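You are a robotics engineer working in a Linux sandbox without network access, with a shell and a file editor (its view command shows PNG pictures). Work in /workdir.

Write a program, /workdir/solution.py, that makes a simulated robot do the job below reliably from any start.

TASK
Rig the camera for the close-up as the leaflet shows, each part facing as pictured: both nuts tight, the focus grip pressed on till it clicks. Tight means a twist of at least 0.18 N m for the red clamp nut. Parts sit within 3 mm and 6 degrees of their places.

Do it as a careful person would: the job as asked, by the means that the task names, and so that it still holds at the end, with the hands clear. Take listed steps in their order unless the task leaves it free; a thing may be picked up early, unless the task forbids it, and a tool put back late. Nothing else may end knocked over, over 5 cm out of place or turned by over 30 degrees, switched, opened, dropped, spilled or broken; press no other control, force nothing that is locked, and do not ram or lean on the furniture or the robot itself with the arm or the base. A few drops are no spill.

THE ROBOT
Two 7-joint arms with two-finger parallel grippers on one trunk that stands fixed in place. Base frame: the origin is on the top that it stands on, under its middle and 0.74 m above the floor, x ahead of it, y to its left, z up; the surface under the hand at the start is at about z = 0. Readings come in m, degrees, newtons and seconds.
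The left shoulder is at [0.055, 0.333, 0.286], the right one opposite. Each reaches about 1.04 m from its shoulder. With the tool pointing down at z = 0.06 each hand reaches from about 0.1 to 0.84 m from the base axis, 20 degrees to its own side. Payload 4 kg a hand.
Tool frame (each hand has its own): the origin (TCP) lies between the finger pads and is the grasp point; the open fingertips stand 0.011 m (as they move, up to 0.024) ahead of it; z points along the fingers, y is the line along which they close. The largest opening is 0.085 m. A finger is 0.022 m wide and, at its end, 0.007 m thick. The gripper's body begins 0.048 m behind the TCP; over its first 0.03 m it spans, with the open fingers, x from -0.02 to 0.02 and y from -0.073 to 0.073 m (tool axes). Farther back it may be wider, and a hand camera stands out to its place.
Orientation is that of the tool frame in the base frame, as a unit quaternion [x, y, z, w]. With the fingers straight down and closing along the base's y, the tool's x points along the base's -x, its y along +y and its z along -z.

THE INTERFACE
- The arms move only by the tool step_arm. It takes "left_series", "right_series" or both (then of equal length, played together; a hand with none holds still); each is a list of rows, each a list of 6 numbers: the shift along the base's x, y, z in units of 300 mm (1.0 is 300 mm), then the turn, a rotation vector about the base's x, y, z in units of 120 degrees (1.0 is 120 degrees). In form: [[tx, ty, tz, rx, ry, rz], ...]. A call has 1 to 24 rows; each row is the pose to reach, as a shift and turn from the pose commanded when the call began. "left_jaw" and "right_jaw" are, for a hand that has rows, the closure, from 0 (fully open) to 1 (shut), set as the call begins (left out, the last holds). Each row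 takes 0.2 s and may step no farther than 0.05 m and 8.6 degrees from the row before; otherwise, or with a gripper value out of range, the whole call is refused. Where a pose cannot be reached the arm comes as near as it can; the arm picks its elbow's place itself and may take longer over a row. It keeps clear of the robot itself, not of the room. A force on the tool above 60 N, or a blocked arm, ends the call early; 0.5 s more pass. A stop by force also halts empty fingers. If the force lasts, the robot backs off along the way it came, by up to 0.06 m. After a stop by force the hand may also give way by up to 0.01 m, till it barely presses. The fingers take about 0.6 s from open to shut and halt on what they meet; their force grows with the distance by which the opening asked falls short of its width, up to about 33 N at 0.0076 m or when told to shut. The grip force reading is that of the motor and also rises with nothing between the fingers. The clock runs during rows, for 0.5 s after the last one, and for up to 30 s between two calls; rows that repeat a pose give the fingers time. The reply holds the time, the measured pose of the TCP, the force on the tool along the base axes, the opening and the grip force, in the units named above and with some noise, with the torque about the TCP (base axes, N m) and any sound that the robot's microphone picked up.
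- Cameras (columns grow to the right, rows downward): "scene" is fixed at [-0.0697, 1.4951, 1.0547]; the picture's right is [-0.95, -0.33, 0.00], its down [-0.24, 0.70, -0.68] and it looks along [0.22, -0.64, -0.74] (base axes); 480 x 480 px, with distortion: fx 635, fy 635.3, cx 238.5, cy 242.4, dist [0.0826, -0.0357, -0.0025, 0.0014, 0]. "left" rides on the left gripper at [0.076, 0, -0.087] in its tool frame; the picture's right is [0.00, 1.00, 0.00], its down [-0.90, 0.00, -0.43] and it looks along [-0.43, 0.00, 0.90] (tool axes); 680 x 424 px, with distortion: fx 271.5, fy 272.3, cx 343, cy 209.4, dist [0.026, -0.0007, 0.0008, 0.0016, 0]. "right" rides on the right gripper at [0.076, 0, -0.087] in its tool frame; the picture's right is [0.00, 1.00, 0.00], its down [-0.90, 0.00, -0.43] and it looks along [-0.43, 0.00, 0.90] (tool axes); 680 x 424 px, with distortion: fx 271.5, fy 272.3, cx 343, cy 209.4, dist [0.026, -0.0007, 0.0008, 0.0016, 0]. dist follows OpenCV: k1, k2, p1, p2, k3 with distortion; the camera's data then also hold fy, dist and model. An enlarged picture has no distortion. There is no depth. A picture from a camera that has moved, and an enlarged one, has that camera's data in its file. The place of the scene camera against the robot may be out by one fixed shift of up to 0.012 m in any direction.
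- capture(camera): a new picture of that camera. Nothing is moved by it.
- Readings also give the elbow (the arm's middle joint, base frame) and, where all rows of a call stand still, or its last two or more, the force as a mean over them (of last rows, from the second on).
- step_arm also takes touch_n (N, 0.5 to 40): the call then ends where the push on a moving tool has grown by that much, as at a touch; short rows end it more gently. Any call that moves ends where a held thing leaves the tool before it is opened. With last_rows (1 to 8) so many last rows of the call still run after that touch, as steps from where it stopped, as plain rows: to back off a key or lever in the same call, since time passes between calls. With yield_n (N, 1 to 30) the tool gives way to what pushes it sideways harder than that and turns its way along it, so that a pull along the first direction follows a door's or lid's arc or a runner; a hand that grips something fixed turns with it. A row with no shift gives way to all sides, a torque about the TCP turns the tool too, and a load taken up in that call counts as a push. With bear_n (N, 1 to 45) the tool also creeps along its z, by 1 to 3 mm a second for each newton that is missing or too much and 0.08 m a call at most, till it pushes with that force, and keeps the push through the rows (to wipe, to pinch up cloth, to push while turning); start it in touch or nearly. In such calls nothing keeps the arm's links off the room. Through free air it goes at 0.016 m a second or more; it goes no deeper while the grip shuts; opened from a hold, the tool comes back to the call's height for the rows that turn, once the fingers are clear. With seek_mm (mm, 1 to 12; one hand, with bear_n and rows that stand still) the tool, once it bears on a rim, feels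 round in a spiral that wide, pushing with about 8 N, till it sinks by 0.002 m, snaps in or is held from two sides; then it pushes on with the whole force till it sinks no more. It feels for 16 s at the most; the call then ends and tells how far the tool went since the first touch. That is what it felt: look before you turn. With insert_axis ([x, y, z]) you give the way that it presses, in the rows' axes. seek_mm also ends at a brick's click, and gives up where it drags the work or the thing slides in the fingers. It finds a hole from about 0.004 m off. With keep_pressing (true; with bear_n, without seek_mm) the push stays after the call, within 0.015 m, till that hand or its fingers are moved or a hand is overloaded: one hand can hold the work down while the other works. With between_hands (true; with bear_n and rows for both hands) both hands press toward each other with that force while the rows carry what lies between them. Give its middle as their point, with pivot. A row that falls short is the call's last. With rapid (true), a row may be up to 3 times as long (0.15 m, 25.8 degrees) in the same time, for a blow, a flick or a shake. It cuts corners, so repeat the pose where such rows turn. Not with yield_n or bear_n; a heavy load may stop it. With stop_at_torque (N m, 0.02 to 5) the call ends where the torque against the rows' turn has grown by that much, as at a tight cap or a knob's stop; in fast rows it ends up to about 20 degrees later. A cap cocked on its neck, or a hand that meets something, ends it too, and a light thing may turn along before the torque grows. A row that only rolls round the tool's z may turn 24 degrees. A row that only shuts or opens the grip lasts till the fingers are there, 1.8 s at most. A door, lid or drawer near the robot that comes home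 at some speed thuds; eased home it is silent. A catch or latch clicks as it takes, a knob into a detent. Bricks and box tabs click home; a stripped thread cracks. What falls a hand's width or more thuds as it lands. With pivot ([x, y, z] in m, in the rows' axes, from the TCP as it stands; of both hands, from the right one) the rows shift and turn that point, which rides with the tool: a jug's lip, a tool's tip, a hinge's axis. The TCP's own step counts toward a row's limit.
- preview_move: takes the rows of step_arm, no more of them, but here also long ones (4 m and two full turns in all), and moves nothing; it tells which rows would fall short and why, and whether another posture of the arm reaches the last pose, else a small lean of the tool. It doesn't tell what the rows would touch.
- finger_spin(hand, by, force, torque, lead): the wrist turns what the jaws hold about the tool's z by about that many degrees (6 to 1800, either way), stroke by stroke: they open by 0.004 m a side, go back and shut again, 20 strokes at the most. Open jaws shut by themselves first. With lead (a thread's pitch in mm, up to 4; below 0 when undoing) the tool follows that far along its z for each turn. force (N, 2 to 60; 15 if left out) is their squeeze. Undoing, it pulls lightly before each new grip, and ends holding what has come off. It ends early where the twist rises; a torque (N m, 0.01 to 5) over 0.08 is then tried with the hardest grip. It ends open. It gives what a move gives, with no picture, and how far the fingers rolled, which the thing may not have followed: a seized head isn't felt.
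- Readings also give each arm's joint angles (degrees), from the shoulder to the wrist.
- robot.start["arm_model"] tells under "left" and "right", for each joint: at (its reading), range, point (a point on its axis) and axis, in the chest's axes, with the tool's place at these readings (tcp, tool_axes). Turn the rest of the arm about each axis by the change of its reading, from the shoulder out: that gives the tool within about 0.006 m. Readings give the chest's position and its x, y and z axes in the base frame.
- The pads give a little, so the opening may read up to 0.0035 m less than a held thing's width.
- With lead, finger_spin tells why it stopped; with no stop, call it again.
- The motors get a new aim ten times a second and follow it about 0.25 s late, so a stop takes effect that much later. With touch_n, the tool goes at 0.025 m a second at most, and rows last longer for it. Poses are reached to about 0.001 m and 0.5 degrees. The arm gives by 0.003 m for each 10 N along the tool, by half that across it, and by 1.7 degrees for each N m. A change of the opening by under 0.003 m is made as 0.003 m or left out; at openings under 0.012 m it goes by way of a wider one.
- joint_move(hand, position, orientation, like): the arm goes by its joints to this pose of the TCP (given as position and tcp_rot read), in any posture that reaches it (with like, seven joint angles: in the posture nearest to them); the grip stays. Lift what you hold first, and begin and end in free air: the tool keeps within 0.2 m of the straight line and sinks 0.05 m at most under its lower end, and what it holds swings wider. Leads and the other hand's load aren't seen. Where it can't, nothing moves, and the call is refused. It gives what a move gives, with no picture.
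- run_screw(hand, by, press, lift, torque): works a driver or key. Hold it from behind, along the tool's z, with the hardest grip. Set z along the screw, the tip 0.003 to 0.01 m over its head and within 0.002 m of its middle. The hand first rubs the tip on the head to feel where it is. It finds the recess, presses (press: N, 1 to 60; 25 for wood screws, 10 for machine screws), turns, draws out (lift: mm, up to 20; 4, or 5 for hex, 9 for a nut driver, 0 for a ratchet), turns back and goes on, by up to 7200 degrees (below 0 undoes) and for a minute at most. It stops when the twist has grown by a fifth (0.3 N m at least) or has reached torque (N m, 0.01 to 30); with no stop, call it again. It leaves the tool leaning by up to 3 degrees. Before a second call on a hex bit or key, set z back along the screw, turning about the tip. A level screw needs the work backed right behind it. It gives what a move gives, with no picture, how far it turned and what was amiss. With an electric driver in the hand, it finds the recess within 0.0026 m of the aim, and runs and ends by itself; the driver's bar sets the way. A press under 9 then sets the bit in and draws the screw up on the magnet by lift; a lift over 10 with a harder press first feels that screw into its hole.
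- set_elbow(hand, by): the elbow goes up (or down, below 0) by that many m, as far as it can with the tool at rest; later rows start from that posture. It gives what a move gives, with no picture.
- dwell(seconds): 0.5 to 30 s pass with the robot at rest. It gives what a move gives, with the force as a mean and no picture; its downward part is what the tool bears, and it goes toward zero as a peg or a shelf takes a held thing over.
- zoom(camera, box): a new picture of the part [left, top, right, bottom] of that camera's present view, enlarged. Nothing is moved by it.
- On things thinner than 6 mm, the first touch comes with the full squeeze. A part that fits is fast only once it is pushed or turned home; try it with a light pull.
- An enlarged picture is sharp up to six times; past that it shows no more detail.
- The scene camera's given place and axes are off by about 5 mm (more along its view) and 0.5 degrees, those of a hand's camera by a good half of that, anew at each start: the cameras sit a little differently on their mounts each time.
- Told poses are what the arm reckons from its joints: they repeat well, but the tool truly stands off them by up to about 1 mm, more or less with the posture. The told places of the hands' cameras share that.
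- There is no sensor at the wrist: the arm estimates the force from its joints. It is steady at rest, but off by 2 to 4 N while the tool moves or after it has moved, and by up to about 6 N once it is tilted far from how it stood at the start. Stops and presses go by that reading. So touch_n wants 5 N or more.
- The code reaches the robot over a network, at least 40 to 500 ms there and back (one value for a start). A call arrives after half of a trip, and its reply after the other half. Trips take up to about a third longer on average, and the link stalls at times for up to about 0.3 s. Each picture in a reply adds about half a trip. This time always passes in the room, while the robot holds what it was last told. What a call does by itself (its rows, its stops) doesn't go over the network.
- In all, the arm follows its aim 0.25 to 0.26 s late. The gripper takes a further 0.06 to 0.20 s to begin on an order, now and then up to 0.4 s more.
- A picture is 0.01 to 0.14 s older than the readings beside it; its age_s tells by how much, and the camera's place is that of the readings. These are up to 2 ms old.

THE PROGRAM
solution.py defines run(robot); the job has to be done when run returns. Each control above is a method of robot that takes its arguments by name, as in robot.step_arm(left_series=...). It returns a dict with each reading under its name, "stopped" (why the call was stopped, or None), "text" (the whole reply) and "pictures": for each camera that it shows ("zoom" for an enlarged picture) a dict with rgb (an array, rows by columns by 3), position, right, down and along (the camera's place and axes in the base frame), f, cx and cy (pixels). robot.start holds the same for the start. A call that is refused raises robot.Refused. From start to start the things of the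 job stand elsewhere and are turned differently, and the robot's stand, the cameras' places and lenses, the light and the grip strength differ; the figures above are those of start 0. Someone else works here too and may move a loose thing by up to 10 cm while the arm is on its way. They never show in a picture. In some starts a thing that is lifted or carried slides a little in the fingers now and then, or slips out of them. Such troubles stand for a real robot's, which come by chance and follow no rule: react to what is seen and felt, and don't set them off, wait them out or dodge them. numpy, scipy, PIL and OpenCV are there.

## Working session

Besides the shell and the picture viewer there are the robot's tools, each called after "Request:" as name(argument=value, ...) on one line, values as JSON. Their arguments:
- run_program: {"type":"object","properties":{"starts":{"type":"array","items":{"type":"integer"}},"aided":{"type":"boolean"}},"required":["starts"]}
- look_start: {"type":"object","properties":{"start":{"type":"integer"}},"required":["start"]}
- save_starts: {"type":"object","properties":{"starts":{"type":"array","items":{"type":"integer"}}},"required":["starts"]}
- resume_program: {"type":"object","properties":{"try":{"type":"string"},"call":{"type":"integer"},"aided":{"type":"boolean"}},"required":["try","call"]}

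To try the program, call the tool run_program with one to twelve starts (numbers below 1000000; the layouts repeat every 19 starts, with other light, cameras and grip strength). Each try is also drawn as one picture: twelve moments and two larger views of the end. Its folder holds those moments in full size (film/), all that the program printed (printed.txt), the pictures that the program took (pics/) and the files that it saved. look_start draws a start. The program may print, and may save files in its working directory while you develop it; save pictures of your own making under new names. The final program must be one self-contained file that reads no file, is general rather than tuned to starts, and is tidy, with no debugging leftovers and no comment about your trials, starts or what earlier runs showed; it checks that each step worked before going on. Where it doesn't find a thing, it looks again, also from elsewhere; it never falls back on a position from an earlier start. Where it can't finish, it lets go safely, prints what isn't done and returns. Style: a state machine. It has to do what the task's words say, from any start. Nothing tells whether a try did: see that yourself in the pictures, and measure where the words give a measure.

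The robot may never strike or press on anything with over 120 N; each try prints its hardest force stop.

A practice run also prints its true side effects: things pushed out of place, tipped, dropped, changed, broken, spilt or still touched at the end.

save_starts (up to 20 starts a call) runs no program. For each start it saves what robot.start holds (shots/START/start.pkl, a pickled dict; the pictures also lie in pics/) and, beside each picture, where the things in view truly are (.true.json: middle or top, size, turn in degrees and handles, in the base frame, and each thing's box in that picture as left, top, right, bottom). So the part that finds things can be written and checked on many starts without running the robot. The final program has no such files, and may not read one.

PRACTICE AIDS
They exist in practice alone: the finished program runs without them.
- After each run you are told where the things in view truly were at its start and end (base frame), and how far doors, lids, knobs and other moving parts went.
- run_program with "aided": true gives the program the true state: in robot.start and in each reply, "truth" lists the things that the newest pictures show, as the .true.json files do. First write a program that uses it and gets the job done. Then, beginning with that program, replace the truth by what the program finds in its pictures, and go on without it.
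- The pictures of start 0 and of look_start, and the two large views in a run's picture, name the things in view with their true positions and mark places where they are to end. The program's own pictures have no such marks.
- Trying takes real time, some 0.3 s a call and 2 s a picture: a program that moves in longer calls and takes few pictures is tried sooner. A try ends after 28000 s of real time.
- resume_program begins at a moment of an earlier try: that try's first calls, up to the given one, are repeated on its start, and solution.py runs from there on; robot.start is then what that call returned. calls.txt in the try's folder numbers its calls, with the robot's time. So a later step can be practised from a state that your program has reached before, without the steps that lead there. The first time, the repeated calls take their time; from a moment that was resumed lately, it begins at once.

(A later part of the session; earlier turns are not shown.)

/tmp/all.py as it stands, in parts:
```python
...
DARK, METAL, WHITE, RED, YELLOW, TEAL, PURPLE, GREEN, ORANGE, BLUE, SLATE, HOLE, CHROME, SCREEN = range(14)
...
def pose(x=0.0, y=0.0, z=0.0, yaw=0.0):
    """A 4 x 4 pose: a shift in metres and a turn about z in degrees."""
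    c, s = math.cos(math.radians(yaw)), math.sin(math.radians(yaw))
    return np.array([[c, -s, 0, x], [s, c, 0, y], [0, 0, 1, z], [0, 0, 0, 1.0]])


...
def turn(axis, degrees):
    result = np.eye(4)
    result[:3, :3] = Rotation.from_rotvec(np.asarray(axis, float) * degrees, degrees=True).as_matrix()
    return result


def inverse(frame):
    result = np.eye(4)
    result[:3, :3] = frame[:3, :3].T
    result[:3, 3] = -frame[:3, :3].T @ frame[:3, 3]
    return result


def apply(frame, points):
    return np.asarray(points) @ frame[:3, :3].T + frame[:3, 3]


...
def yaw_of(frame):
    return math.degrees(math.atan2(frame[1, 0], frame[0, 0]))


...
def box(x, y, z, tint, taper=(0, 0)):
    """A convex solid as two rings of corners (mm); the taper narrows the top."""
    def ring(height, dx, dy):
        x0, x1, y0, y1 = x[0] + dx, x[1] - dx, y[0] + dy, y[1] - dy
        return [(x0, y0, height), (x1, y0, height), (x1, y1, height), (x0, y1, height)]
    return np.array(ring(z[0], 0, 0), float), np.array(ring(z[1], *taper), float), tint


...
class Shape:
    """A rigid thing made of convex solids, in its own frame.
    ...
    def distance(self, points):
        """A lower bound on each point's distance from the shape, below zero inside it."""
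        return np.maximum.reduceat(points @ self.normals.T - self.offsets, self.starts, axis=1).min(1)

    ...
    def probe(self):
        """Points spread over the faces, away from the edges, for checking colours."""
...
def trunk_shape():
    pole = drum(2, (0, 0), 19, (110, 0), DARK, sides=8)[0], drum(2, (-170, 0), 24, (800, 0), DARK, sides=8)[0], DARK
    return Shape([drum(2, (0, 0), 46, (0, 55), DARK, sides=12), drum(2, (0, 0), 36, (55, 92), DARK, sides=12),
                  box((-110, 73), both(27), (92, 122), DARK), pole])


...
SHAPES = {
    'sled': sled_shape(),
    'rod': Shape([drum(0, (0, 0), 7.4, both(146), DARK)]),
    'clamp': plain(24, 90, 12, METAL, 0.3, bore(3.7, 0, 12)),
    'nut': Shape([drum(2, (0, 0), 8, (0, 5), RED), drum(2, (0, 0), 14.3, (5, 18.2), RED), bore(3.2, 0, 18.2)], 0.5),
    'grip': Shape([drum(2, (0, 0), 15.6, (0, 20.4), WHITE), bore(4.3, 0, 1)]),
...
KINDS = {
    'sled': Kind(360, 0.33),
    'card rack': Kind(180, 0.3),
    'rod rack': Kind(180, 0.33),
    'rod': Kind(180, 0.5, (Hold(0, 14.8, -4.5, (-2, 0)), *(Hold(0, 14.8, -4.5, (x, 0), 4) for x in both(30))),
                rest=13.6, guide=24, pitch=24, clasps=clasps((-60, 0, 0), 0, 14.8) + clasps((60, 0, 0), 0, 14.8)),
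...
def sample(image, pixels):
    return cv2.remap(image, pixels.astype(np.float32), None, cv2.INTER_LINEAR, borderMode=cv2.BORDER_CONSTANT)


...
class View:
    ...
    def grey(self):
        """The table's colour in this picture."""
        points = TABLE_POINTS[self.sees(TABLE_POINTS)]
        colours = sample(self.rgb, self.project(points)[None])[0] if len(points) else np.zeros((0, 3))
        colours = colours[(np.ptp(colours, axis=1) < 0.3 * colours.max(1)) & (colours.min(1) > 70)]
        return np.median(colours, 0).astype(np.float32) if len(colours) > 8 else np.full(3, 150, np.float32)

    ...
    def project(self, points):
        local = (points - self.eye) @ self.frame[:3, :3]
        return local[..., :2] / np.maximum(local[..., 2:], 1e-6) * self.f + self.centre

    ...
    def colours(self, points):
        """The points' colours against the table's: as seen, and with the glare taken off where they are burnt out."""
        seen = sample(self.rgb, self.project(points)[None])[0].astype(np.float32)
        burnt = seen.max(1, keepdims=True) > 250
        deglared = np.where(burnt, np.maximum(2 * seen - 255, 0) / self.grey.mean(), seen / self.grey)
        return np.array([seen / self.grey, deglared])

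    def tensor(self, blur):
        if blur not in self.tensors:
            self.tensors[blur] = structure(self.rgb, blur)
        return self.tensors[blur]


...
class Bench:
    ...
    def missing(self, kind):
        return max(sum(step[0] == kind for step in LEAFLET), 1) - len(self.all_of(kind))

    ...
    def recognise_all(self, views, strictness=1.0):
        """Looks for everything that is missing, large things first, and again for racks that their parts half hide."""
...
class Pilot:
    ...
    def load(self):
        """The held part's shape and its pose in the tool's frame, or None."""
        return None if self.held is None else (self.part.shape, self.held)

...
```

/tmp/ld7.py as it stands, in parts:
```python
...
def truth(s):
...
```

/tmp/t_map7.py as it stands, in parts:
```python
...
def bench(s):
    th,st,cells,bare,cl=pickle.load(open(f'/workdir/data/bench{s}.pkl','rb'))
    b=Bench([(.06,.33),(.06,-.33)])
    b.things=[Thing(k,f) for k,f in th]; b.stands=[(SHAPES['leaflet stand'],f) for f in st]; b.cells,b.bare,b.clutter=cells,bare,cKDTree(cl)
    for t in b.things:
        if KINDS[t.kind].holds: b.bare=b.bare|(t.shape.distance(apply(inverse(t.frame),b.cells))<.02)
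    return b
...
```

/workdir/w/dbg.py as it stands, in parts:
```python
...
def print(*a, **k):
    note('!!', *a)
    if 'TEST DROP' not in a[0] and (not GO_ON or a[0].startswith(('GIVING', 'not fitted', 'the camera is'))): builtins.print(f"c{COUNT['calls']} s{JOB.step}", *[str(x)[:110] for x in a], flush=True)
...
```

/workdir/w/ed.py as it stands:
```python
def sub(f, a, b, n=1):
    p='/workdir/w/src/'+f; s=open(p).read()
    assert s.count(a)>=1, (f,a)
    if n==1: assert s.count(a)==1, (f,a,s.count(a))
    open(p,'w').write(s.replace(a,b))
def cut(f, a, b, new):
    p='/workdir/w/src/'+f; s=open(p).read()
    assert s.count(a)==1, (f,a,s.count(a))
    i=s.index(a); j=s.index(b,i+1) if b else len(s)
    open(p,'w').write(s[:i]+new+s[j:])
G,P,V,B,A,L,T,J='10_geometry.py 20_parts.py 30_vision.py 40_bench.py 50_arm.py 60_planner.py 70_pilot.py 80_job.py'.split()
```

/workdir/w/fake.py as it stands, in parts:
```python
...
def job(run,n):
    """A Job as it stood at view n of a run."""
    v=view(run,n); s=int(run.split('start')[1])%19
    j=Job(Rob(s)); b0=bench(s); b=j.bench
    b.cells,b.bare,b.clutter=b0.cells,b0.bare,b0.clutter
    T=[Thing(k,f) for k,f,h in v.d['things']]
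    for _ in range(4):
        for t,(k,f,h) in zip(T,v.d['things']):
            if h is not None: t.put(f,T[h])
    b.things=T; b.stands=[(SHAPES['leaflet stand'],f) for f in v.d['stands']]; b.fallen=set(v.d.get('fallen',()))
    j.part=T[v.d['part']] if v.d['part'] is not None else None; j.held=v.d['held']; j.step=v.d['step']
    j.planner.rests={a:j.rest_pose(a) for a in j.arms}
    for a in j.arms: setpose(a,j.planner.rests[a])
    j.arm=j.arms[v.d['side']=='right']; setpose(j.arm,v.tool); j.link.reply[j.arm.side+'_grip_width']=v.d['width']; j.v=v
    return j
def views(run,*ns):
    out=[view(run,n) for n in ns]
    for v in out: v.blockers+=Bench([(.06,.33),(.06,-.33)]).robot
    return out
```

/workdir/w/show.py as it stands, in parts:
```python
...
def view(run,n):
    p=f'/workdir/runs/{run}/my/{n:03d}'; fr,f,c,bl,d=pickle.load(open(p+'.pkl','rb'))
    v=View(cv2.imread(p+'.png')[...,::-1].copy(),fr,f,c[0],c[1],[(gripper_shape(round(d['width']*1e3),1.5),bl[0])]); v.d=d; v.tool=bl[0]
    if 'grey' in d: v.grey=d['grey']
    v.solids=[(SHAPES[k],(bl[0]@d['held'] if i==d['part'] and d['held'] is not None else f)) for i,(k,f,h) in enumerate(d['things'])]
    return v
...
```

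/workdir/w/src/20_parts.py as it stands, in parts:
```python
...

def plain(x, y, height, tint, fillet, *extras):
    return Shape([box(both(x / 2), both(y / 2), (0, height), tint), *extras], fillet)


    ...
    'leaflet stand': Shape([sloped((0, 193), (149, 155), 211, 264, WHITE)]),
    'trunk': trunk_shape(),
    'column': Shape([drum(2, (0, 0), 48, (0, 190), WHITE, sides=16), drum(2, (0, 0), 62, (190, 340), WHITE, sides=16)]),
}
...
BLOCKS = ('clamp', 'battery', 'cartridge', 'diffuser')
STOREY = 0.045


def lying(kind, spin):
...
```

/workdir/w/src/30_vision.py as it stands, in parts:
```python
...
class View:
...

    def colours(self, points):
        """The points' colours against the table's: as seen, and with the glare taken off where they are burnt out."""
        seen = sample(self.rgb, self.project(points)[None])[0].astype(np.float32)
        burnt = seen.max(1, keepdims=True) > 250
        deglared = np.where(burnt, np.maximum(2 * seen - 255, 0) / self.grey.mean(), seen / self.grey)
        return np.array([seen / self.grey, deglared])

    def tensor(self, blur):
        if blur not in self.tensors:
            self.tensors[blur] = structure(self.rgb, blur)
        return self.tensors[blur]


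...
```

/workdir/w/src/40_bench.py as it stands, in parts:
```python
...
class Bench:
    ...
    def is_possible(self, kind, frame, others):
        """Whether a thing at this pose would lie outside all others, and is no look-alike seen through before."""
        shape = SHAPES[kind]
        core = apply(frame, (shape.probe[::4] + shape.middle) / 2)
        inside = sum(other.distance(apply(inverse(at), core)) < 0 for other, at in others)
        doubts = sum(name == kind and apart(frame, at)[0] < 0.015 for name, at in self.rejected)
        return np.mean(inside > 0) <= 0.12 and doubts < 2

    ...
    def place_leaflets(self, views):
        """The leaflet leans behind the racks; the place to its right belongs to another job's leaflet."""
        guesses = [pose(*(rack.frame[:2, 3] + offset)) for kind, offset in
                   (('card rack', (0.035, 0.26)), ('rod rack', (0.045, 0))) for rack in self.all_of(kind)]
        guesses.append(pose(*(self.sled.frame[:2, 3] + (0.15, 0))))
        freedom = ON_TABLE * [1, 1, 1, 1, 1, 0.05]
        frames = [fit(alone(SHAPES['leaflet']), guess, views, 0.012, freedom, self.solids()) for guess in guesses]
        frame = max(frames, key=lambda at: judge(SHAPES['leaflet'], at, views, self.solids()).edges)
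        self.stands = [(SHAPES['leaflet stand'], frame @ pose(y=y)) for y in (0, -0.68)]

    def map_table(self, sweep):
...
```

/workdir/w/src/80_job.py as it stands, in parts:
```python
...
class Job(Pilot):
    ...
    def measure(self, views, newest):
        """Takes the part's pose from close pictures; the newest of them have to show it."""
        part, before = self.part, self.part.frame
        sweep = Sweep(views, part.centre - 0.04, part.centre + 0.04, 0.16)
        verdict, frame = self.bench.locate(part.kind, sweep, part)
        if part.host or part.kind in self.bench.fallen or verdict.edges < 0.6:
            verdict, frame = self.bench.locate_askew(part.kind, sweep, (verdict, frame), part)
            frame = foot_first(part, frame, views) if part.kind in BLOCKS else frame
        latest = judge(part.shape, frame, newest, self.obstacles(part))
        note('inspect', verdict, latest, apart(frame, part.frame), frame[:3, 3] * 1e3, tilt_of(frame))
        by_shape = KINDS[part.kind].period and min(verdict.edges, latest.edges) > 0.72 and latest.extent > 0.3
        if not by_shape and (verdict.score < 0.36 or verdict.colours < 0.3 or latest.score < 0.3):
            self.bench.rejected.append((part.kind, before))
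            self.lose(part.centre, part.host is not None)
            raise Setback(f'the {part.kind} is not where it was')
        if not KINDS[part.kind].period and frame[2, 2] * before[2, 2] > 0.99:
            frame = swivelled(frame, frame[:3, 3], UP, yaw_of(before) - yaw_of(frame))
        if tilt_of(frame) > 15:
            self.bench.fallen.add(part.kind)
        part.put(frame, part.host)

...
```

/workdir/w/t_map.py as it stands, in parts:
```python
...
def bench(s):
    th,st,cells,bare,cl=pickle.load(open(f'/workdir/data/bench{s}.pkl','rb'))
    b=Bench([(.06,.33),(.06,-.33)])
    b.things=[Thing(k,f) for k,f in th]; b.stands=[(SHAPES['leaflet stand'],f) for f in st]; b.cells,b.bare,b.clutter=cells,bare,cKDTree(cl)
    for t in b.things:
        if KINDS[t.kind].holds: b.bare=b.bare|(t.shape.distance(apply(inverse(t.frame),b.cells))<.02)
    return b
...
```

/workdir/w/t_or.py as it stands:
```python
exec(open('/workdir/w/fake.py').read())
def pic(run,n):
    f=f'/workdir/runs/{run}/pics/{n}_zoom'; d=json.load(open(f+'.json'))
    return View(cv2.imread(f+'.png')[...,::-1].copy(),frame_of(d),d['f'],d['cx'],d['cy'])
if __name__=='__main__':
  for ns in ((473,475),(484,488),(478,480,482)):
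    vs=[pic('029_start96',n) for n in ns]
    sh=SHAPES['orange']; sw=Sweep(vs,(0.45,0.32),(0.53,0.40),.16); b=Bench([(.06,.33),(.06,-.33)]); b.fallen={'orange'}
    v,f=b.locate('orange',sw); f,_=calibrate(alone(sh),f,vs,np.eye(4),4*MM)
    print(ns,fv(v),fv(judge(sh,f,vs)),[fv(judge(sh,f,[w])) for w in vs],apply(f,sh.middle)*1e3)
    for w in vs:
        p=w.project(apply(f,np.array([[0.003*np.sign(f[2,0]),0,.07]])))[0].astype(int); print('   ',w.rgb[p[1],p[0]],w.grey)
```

```bash
cd /workdir; cat > /tmp/e5.py <<'E'
exec(open('/workdir/w/ed.py').read())
cut(V,"    def colours(self, points):","    def tensor(self",'''    def colours(self, points):
        """The points' colours against the table's: as seen and, where burnt out, less the glare or with more red."""
        seen = sample(self.rgb, self.project(points)[None])[0].astype(np.float32)
        burnt = seen.max(1, keepdims=True) > 250
        deglared = np.where(burnt, np.maximum(2 * seen - 255, 0) / self.grey.mean(), seen / self.grey)
        reddened = seen * np.where(seen > 248, [1.25, 1, 1], 1) / self.grey
        return np.array([seen / self.grey, deglared, reddened])

''')
sub(P,'''def plain(x, y''','''def lamp_shape():
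    """The studio light, which leans over the table to the right of the leaflet; it is given in the leaflet's frame."""
    frame = pose(528, -187, 368, 143.5) @ turn((0, 1, 0), 18.6)
    low, high, tint = box((-100, 0), (0, 1100), (0, 900), WHITE)
    return Shape([(apply(frame, low), apply(frame, high), tint)])


def plain(x, y''')
sub(P,"    'trunk': trunk_shape(),\n","    'lamp': lamp_shape(),\n    'trunk': trunk_shape(),\n")
sub(P,"STOREY = 0.045\n","STOREY = 0.045\nTABLE_TOP = Shape([box((-603, 191), (-1500, 388), (-50, 400), METAL)])  # with the room above it, in the leaflet's frame\n")
sub(B,"for y in (0, -0.68)]\n","for y in (0, -0.68)] + [(SHAPES['lamp'], frame)]\n")
sub(B,'''        """Whether a thing at this pose would lie outside all others, and is no look-alike seen through before."""
        shape = SHAPES[kind]
        core = apply(frame, (shape.probe[::4] + shape.middle) / 2)
''','''        """Whether a thing at this pose would lie on the table and outside all others, and is no known look-alike."""
        shape = SHAPES[kind]
        core = apply(frame, (shape.probe[::4] + shape.middle) / 2)
        if self.stands and TABLE_TOP.distance(apply(inverse(self.stands[0][1]), core)).mean() > 0.005:
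            return False
''')
E
python3 /tmp/e5.py; sed -i "s#b.stands=\[(SHAPES\['leaflet stand'\],f) for f in st\]#b.stands=[(SHAPES['leaflet stand'],f) for f in st]+[(SHAPES['lamp'],st[0])]#" w/t_map.py; sed -i "s#b.stands=\[(SHAPES\['leaflet stand'\],f) for f in v.d\['stands'\]\]#b.stands=[(SHAPES['leaflet stand'],f) for f in v.d['stands'][:2]]+[(SHAPES['lamp'],f) for f in v.d['stands'][:1]]#" w/fake.py; python3 w/t_or.py | grep -v "^  "; python3 - <<'E'
exec(open('/workdir/w/fake.py').read())
# leaflet frames found in real runs, against the card rack's true y, and the table's edges
import glob
R=[]
for d in sorted(glob.glob('/workdir/runs/02[678]_start*')):
    p=sorted(glob.glob(d+'/my/*.pkl'))[-1]; D=pickle.load(open(p,'rb'))[4]; f=D['stands'][0]; s=int(d.split('start')[1])%19
    yo=[fr[1,3] for k,fr in truth(s) if k=='orange'][0]
    R.append((f[0,3]*1e3,(f[1,3]-yo-0.2)*1e3,yaw_of(f)))
R=np.array(R); print(R.min(0),R.max(0))
print([ (s,k,round(apply(f,SHAPES[k].middle)[0],3),round(apply(f,SHAPES[k].middle)[1]-[fr[1,3] for kk,fr in truth(s) if kk=='orange'][0]-.2,3)) for s in range(19) for k,f in truth(s) if f[0,3]>.62 or f[0,3]<.04 or f[1,3]-[fr[1,3] for kk,fr in truth(s) if kk=='orange'][0]-.2>.34])
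E
```

```text
(473, 475) e0.46 c0.49 x2.0 s0.28 e0.50 c0.49 x2.0 s0.30 ['e0.47 c0.74 x1.0 s0.35', 'e0.52 c0.24 x1.0 s0.22'] [493.105 365.765   3.085]
(484, 488) e0.48 c0.53 x2.0 s0.31 e0.70 c0.55 x2.0 s0.46 ['e0.72 c0.84 x1.0 s0.59', 'e0.68 c0.24 x1.0 s0.29'] [492.947 358.233   3.104]
(478, 480, 482) e0.83 c0.73 x3.0 s0.65 e0.85 c0.73 x3.0 s0.67 ['e0.88 c0.90 x1.0 s0.75', 'e0.80 c0.89 x1.0 s0.67', 'e0.87 c0.43 x1.0 s0.47'] [493.354 358.03    2.994]
[514.975  -1.023  -0.164] [518.39    1.68    0.619]
[(0, 'battery', np.float64(0.166), np.float64(0.347)), (5, 'hood', np.float64(0.63), np.float64(0.29)), (7, 'hood', np.float64(0.311), np.float64(0.343)), (7, 'monitor', np.float64(0.024), np.float64(-0.256)), (10, 'battery', np.float64(0.546), np.float64(0.344)), (11, 'floodlight', np.float64(0.636), np.float64(-0.323)), (12, 'battery', np.float64(0.547), np.float64(0.352)), (15, 'lens', np.float64(0.325), np.float64(0.342)), (17, 'lens', np.float64(0.172), np.float64(0.343))]
```

```bash
cd /workdir; cat > /tmp/e6.py <<'E'
exec(open('/workdir/w/ed.py').read())
cut(V,"    def colours(self, points):","    def tensor(self",'''    def colours(self, points):
        """The points' colours against the table's: as seen, and two guesses at what a burnt-out colour really is."""
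        seen = sample(self.rgb, self.project(points)[None])[0].astype(np.float32)
        less_glare = np.maximum(2 * seen - 255, 0)
        return np.array([seen / self.grey,
                         np.where(seen.max(1, keepdims=True) > 250, less_glare / self.grey.mean(), seen / self.grey),
                         np.where(seen[:, :1] > 248, less_glare * [1.25, 1, 1], seen) / self.grey])

''')
sub(J,"        if not by_shape and (verdict.score < 0.36 or verdict.colours < 0.3 or latest.score < 0.3):","        gone = latest.score < 0.3 and latest.edges < 0.6\n        if not by_shape and (verdict.score < 0.36 or verdict.colours < 0.3 or gone):")
E
python3 /tmp/e6.py; python3 w/t_or.py | grep -v "^  "; cat w/t_insp.py | head -30; ls w/*.py | tr '\n' ' '
```

```text
(473, 475) e0.46 c0.59 x2.0 s0.31 e0.50 c0.60 x2.0 s0.34 ['e0.47 c0.73 x1.0 s0.35', 'e0.52 c0.46 x1.0 s0.29'] [493.105 365.765   3.085]
(484, 488) e0.48 c0.76 x2.0 s0.38 e0.70 c0.81 x2.0 s0.58 ['e0.72 c0.96 x1.0 s0.64', 'e0.68 c0.66 x1.0 s0.48'] [492.947 358.233   3.104]
(478, 480, 482) e0.83 c0.78 x3.0 s0.68 e0.85 c0.79 x3.0 s0.70 ['e0.88 c0.90 x1.0 s0.75', 'e0.80 c0.80 x1.0 s0.62', 'e0.87 c0.67 x1.0 s0.60'] [493.354 358.03    2.994]
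exec(open('/workdir/w/fake.py').read())
import glob,re
kinds=sys.argv[2].split(',')
for f in sorted(glob.glob(f'/workdir/runs/{sys.argv[1]}_*/notes.txt')):
    run=f.split('/')[3]; cur=None
    for l in open(f):
        m=re.search(r'v(\d+) == t=\d+ step (\d+) (\w+)',l)
        if m: cur=m.group(3); v0=int(m.group(1))
        m=re.search(r'v(\d+) inspect \[(.*?)\] .*\[([^\]]*)\]',l)
        if m and cur in kinds:
            n=int(m.group(1)); j=job(run,n)
            if cur not in j.bench.fallen or j.part is None or j.part.kind!=cur: continue
            vs=[v for v in views(run,n-1,n) if v.d['state']=='inspect']; LOG.clear(); t=time.time(); msg=''
            try: j.measure(vs)
            except Setback as s: msg='LOST'
            a=LOG[-1]; old=np.array(m.group(3).split(),float)
            print(run[:3],run[9:],n,cur[:5],m.group(2)[:5],'>',fv(a[1]),f'moved {np.linalg.norm(a[4]-old):.1f} z{a[4][2]:.1f} tilt {a[5]:.0f} {time.time()-t:.0f}s',msg,flush=True)
w/base.py w/dbg.py w/ed.py w/exp_survey.py w/exp_t.py w/fake.py w/final.py w/final_v8.py w/fit2.py w/fit3.py w/fit4.py w/fitdims.py w/ld.py w/lint.py w/models0.py w/mont.py w/rect.py w/sb.py w/show.py w/t_bar.py w/t_bench.py w/t_case.py w/t_fall.py w/t_held.py w/t_insp.py w/t_lean.py w/t_load.py w/t_map.py w/t_nut.py w/t_or.py w/t_plan.py w/t_post.py w/t_slide.py w/t_sweep.py w/t_sweep2.py w/t_why.py w/t_width.py w/tri.py 
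```

```bash
cd /workdir; cat > w/t_surv.py <<'E'
exec(open('/workdir/w/fake.py').read())
# re-run the survey's recognition on the pictures of real runs
for run in sys.argv[1:]:
    s=int(run.split('start')[1])%19
    n=1
    while view(run,n+1).d['state']=='survey': n+=1
    j=job(run,n+1); old=list(j.bench.things); vs=views(run,*range(1,n+1)); corr=j.v.d['corr'] if j.v.d['side']=='left' else None
    for v in vs:
        if corr is not None: v.frame=v.frame@inverse(v.d['corr'])@corr
    b=j.bench; b.things=[old[0]]; b.stands=[]; t=time.time(); b.recognise_all(vs)
    bad=[(k,) for k in KINDS if b.missing(k)]
    for th in b.things:
        d=min((np.linalg.norm(o.centre-th.centre) for o in old if o.kind==th.kind),default=9)
        if d>.004: bad.append((th.kind,round(d*1e3)))
    print(run,n,f'{time.time()-t:.0f}s',bad,flush=True)
E
(python3 w/t_surv.py 028_start85 028_start86 028_start87 028_start88 028_start89 028_start90 028_start91 028_start92 > /tmp/s1.txt 2>&1 &); python3 w/t_surv.py 028_start93 028_start94 026_start61 026_start62 026_start63 026_start64 026_start65 026_start66 2>&1; sleep 10; cat /tmp/s1.txt
```

```text
028_start93 15 48s []
028_start94 14 53s []
026_start61 15 62s []
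026_start62 15 59s [('battery',)]
026_start63 15 62s []
026_start64 16 51s [('rod', 7)]
026_start65 16 49s [('rod', 7)]
026_start66 15 47s [('rod rack', 24)]
028_start85 15 47s [('rod', 7)]
028_start86 16 59s []
028_start87 15 56s []
028_start88 16 58s []
028_start89 15 59s []
028_start90 16 45s [('rod rack', 5)]
028_start91 15 44s []
028_start92 15 48s []
```

```bash
cd /workdir && ls && ls runs 2>/dev/null | tail -5; cat w/t_surv.py; wc -l w/src/*
```

```text
data
pics
runs
shots
solution.py
start0
w
029_start96
029_start97
029_start98
029_start99
030_start96
exec(open('/workdir/w/fake.py').read())
# re-run the survey's recognition on the pictures of real runs
for run in sys.argv[1:]:
    s=int(run.split('start')[1])%19
    n=1
    while view(run,n+1).d['state']=='survey': n+=1
    j=job(run,n+1); old=list(j.bench.things); vs=views(run,*range(1,n+1)); corr=j.v.d['corr'] if j.v.d['side']=='left' else None
    for v in vs:
        if corr is not None: v.frame=v.frame@inverse(v.d['corr'])@corr
    b=j.bench; b.things=[old[0]]; b.stands=[]; t=time.time(); b.recognise_all(vs)
    bad=[(k,) for k in KINDS if b.missing(k)]
    for th in b.things:
        d=min((np.linalg.norm(o.centre-th.centre) for o in old if o.kind==th.kind),default=9)
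        if d>.004: bad.append((th.kind,round(d*1e3)))
    print(run,n,f'{time.time()-t:.0f}s',bad,flush=True)
   233 w/src/10_geometry.py
   303 w/src/20_parts.py
   383 w/src/30_vision.py
   278 w/src/40_bench.py
   246 w/src/50_arm.py
   400 w/src/60_planner.py
   268 w/src/70_pilot.py
   534 w/src/80_job.py
  2645 total
```

```bash
cd /workdir; diff -r w/src_v8 w/src
```

```text
diff -r w/src_v8/20_parts.py w/src/20_parts.py
106a107,113
> def lamp_shape():
>     """The studio light, which leans over the table to the right of the leaflet; it is given in the leaflet's frame."""
>     frame = pose(528, -187, 368, 143.5) @ turn((0, 1, 0), 18.6)
>     low, high, tint = box((-100, 0), (0, 1100), (0, 900), WHITE)
>     return Shape([(apply(frame, low), apply(frame, high), tint)])
> 
> 
141a149
>     'lamp': lamp_shape(),
226c234,235
<     'microphone': Kind(360, 0.38, (Hold(0, 24, 9),), guide=12, drop=0.4, falls=(ON_LEFT, ON_RIGHT, (0, 44, 0), (0, -48, 0)),
---
>     'microphone': Kind(360, 0.38, (Hold(0, 24, 9),), guide=12, drop=0.4,
>                        falls=(ON_LEFT, ON_RIGHT, (0, 44, 0), (0, -48, 0)),
244a254
> TABLE_TOP = Shape([box((-603, 191), (-1500, 388), (-50, 400), METAL)])  # with the room above it, in the leaflet's frame
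272c282,283
<         spins = [pose(yaw=period * i / count)[:3, 1] * tilt for tilt, count in zip(tilts, counts) for i in np.arange(count)]
---
>         spins = [pose(yaw=period * i / count)[:3, 1] * tilt
>                  for tilt, count in zip(tilts, counts) for i in np.arange(count)]
274c285,286
<     return [raised(at, lift) for at in poses for lift in np.arange(0, STOREY, 0.011) if apply(at, shape.middle)[2] + lift < 0.066]
---
>     return [raised(at, lift) for at in poses for lift in np.arange(0, STOREY, 0.011)
>             if apply(at, shape.middle)[2] + lift < 0.066]
diff -r w/src_v8/30_vision.py w/src/30_vision.py
104c104
<         """The points' colours against the table's: as seen, and with the glare taken off where they are burnt out."""
---
>         """The points' colours against the table's: as seen, and two guesses at what a burnt-out colour really is."""
106,107c106,109
<         burnt = seen.max(1, keepdims=True) > 250
<         return np.array([seen / self.grey, np.where(burnt, np.maximum(2 * seen - 255, 0) / self.grey.mean(), seen / self.grey)])
---
>         less_glare = np.maximum(2 * seen - 255, 0)
>         return np.array([seen / self.grey,
>                          np.where(seen.max(1, keepdims=True) > 250, less_glare / self.grey.mean(), seen / self.grey),
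>                          np.where(seen[:, :1] > 248, less_glare * [1.25, 1, 1], seen) / self.grey])
325c327,328
<                 yield cv2.warpPerspective(view.rgb, onto, size, flags=flags, borderMode=cv2.BORDER_REPLICATE), weight, view
---
>                 image = cv2.warpPerspective(view.rgb, onto, size, flags=flags, borderMode=cv2.BORDER_REPLICATE)
>                 yield image, weight, view
diff -r w/src_v8/40_bench.py w/src/40_bench.py
116c116
<         """Whether a thing at this pose would lie outside all others, and is no look-alike seen through before."""
---
>         """Whether a thing at this pose would lie on the table and outside all others, and is no known look-alike."""
118a119,120
>         if self.stands and TABLE_TOP.distance(apply(inverse(self.stands[0][1]), core)).mean() > 0.005:
>             return False
163c165
<             frames = [fit(alone(shape), start, sweep.views, reach, ASKEW, others) for start in starts if start is not None]
---
>             frames = [fit(alone(shape), at, sweep.views, reach, ASKEW, others) for at in starts if at is not None]
171c173,174
<         level = [best[1]] + [at for resting in self.restings(kind) for at in self.guesses(kind, sweep, [resting], others, 1)]
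---
>         level = [best[1]] + [at for resting in self.restings(kind)
>                              for at in self.guesses(kind, sweep, [resting], others, 1)]
177,178c180,183
<                                if apply(at, shape.vertices)[:, 2].min() > -3 * MM and self.is_possible(kind, at, others)])
<             if rival[0].edges > best[0].edges + 0.07 and rival[0].edges * rival[0].score > best[0].edges * best[0].score:
---
>                                if apply(at, shape.vertices)[:, 2].min() > -3 * MM
>                                and self.is_possible(kind, at, others)])
>             new, old = rival[0], best[0]
>             if new.edges > old.edges + 0.07 and new.edges * new.score > old.edges * old.score:
195c200
<         """Follows or forgets the loose things near a place that have shifted, and looks there for all that is missing."""
---
>         """Follows or forgets the loose things near a place that have shifted, and looks there for what is missing."""
197c202,203
<         for thing in [thing for thing in self.things[1:] if not thing.host and np.abs(thing.centre - place)[:2].max() < 0.18]:
---
>         loose = [thing for thing in self.things[1:] if not thing.host]
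>         for thing in [thing for thing in loose if np.abs(thing.centre - place)[:2].max() < 0.18]:
233c239
<         self.stands = [(SHAPES['leaflet stand'], frame @ pose(y=y)) for y in (0, -0.68)]
---
>         self.stands = [(SHAPES['leaflet stand'], frame @ pose(y=y)) for y in (0, -0.68)] + [(SHAPES['lamp'], frame)]
236c242
<         """Marks where the table is bare but for the parts, and where something low stands that is no part of the kit."""
---
>         """Marks where the table is bare but for the parts, and where something low stands that is not of the kit."""
diff -r w/src_v8/50_arm.py w/src/50_arm.py
210c210,211
<         picture = self.link.call('zoom', camera=self.side, box=[int(round(v)) for v in (*low, *high)])['pictures']['zoom']
---
>         window = [int(round(value)) for value in (*low, *high)]
>         picture = self.link.call('zoom', camera=self.side, box=window)['pictures']['zoom']
diff -r w/src_v8/60_planner.py w/src/60_planner.py
102c102,103
<         for yaw, pitch in product((0,) if traits.period or clasp.axis == 2 else range(0, 180, 30), range(-165, 181, 15)):
---
>         yaws = (0,) if traits.period or clasp.axis == 2 else range(0, 180, 30)
>         for yaw, pitch in product(yaws, range(-165, 181, 15)):
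200a202
>         straight = (traits.guide + 15) * MM
207c209
<                     access = self.access(arm, part.shape, goal, grasp, solids, RELEASE_MARGINS, (traits.guide + 15) * MM)
---
>                     access = self.access(arm, part.shape, goal, grasp, solids, RELEASE_MARGINS, straight)
231c233
<         """A move that lays the part on bare table, turned by `spin`; cost_from(pose, limit) prices going on from there."""
---
>         """A move that lays the part on bare table, turned by `spin`; cost_from(pose, limit) prices what follows."""
249,250c251,252
<                     seat, cost = place @ pick.seat, pick.cost + later
<                     access = cost < limit and self.access(pick.arm, shape, seat, pick.grasp, solids, PICK_MARGINS, 0.012)
---
>                     arm, seat, cost = pick.arm, place @ pick.seat, pick.cost + later
>                     access = cost < limit and self.access(arm, shape, seat, pick.grasp, solids, PICK_MARGINS, 0.012)
273c275,276
<         if not fittings or kind in CARDS and (direct or not fallen) or direct and direct.cost < fittings[0].cost + STAGING:
---
>         good = direct and (kind in CARDS or direct.cost < fittings[0].cost + STAGING)
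>         if good or not fittings or kind in CARDS and not fallen:
333c336,337
<         solids, paths = self.bench.solids(part), self.tipping_paths(part) if is_on_edge(part) else self.drawing_paths(part, skip)
---
>         solids = self.bench.solids(part)
>         paths = self.tipping_paths(part) if is_on_edge(part) else self.drawing_paths(part, skip)
353c357,358
<         return bool(self.route(move.arm, start, goal, grasp.width, self.bench.solids(part), (part.shape, inverse(grasp.tool))))
---
>         load = part.shape, inverse(grasp.tool)
>         return bool(self.route(move.arm, start, goal, grasp.width, self.bench.solids(part), load))
364,365c369,370
<             options = (arm.at_polar(radius + out, bearing, max(z, height + hanging), yaw, *(lean if abs(out) < 0.1 else ()))
<                        for out in shifts)
---
>             z = max(z, height + hanging)
>             options = (arm.at_polar(radius + out, bearing, z, yaw, *(lean if abs(out) < 0.1 else ())) for out in shifts)
367a373,380
>         def can_swing(ends, bulge):
>             fine = arm.swing(*ends, bulge, 0.5)
>             return all(map(arm.posture, fine)) and free(fine[1:-2], 0.012) and free(fine[:1] + fine[-2:], 3 * MM)
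> 
>         def joined(ends, bulge):
>             poses = between(start, ends[0], 0.04) + arm.swing(*ends, bulge) + between(ends[1], goal, 0.04)
>             return [at for at, last in zip(poses, [start] + poses) if not np.allclose(at, last)] or [goal]
> 
374,377c387,388
<                         fine = arm.swing(*ends, bulge, 0.5)
<                         if all(arm.posture(at) for at in fine) and free(fine[1:-2], 0.012) and free(fine[:1] + fine[-2:], 3 * MM):
<                             poses = between(start, ends[0], 0.04) + arm.swing(*ends, bulge) + between(ends[1], goal, 0.04)
<                             return [at for at, last in zip(poses, [start] + poses) if not np.allclose(at, last)] or [goal]
---
>                         if can_swing(ends, bulge):
>                             return joined(ends, bulge)
diff -r w/src_v8/70_pilot.py w/src/70_pilot.py
21c21,22
<           + [(down, 0, angle, slack(0.3, 0.3, 2, 0.3, 5, 0.4), 1.14) for down in (0, 4) for angle in (-12, -7, -3, 3, 7, 12)])
---
>           + [(down, 0, angle, slack(0.3, 0.3, 2, 0.3, 5, 0.4), 1.14)
>              for down in (0, 4) for angle in (-12, -7, -3, 3, 7, 12)])
157c158
<         bearing, views = self.arm.polar(shift(target))[1], []
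---
>         yaw, views = self.arm.polar(shift(target))[1] + 180, []
159c160
<             tool = self.planner.vantage(self.arm, target, distance, bearing + 180 + angle, self.obstacles(), self.load())
---
>             tool = self.planner.vantage(self.arm, target, distance, yaw + angle, self.obstacles(), self.load())
diff -r w/src_v8/80_job.py w/src/80_job.py
133c133,134
<         views = self.circle(part.centre, 0.11, (side - 105, side, side + 105), apply(part.frame, part.shape.corners), 0.03)
---
>         corners = apply(part.frame, part.shape.corners)
>         views = self.circle(part.centre, 0.11, (side - 105, side, side + 105), corners, 0.03)
145c146,147
<         touched = arm.play(between(arm.aim, raised(start, 0 if is_on_edge(self.part) else -0.012), 0.002), touch_n=TOUCH)
---
>         lowest = start if is_on_edge(self.part) else raised(start, -0.012)
>         touched = arm.play(between(arm.aim, lowest, 0.002), touch_n=TOUCH)
180c182,183
<         if not by_shape and (verdict.score < 0.36 or verdict.colours < 0.3 or latest.score < 0.3):
---
>         gone = latest.score < 0.3 and latest.edges < 0.6
>         if not by_shape and (verdict.score < 0.36 or verdict.colours < 0.3 or gone):
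270,271c273,274
<         straight = 0.022 if self.part.kind in CARDS else 0.012
<         access = self.planner.access(self.arm, self.part.shape, origin, move.grasp, self.obstacles(), PICK_MARGINS, straight)
---
>         shape, straight = self.part.shape, 0.022 if self.part.kind in CARDS else 0.012
>         access = self.planner.access(self.arm, shape, origin, move.grasp, self.obstacles(), PICK_MARGINS, straight)
360c363,364
<             reply = self.link.call('finger_spin', hand=arm.side, by=120 if stops else 720, torque=NUT_TORQUE, lead=NUT_PITCH)
---
>             angle = 120 if stops else 720
>             reply = self.link.call('finger_spin', hand=arm.side, by=angle, torque=NUT_TORQUE, lead=NUT_PITCH)
412c416,417
<         return self.accept(frame) if self.is_home(frame) and verdict.edges > 0.62 and verdict.score > 0.36 else self.examine
---
>         clear = verdict.edges > 0.62 and verdict.score > 0.36
>         return self.accept(frame) if clear and self.is_home(frame) else self.examine
```

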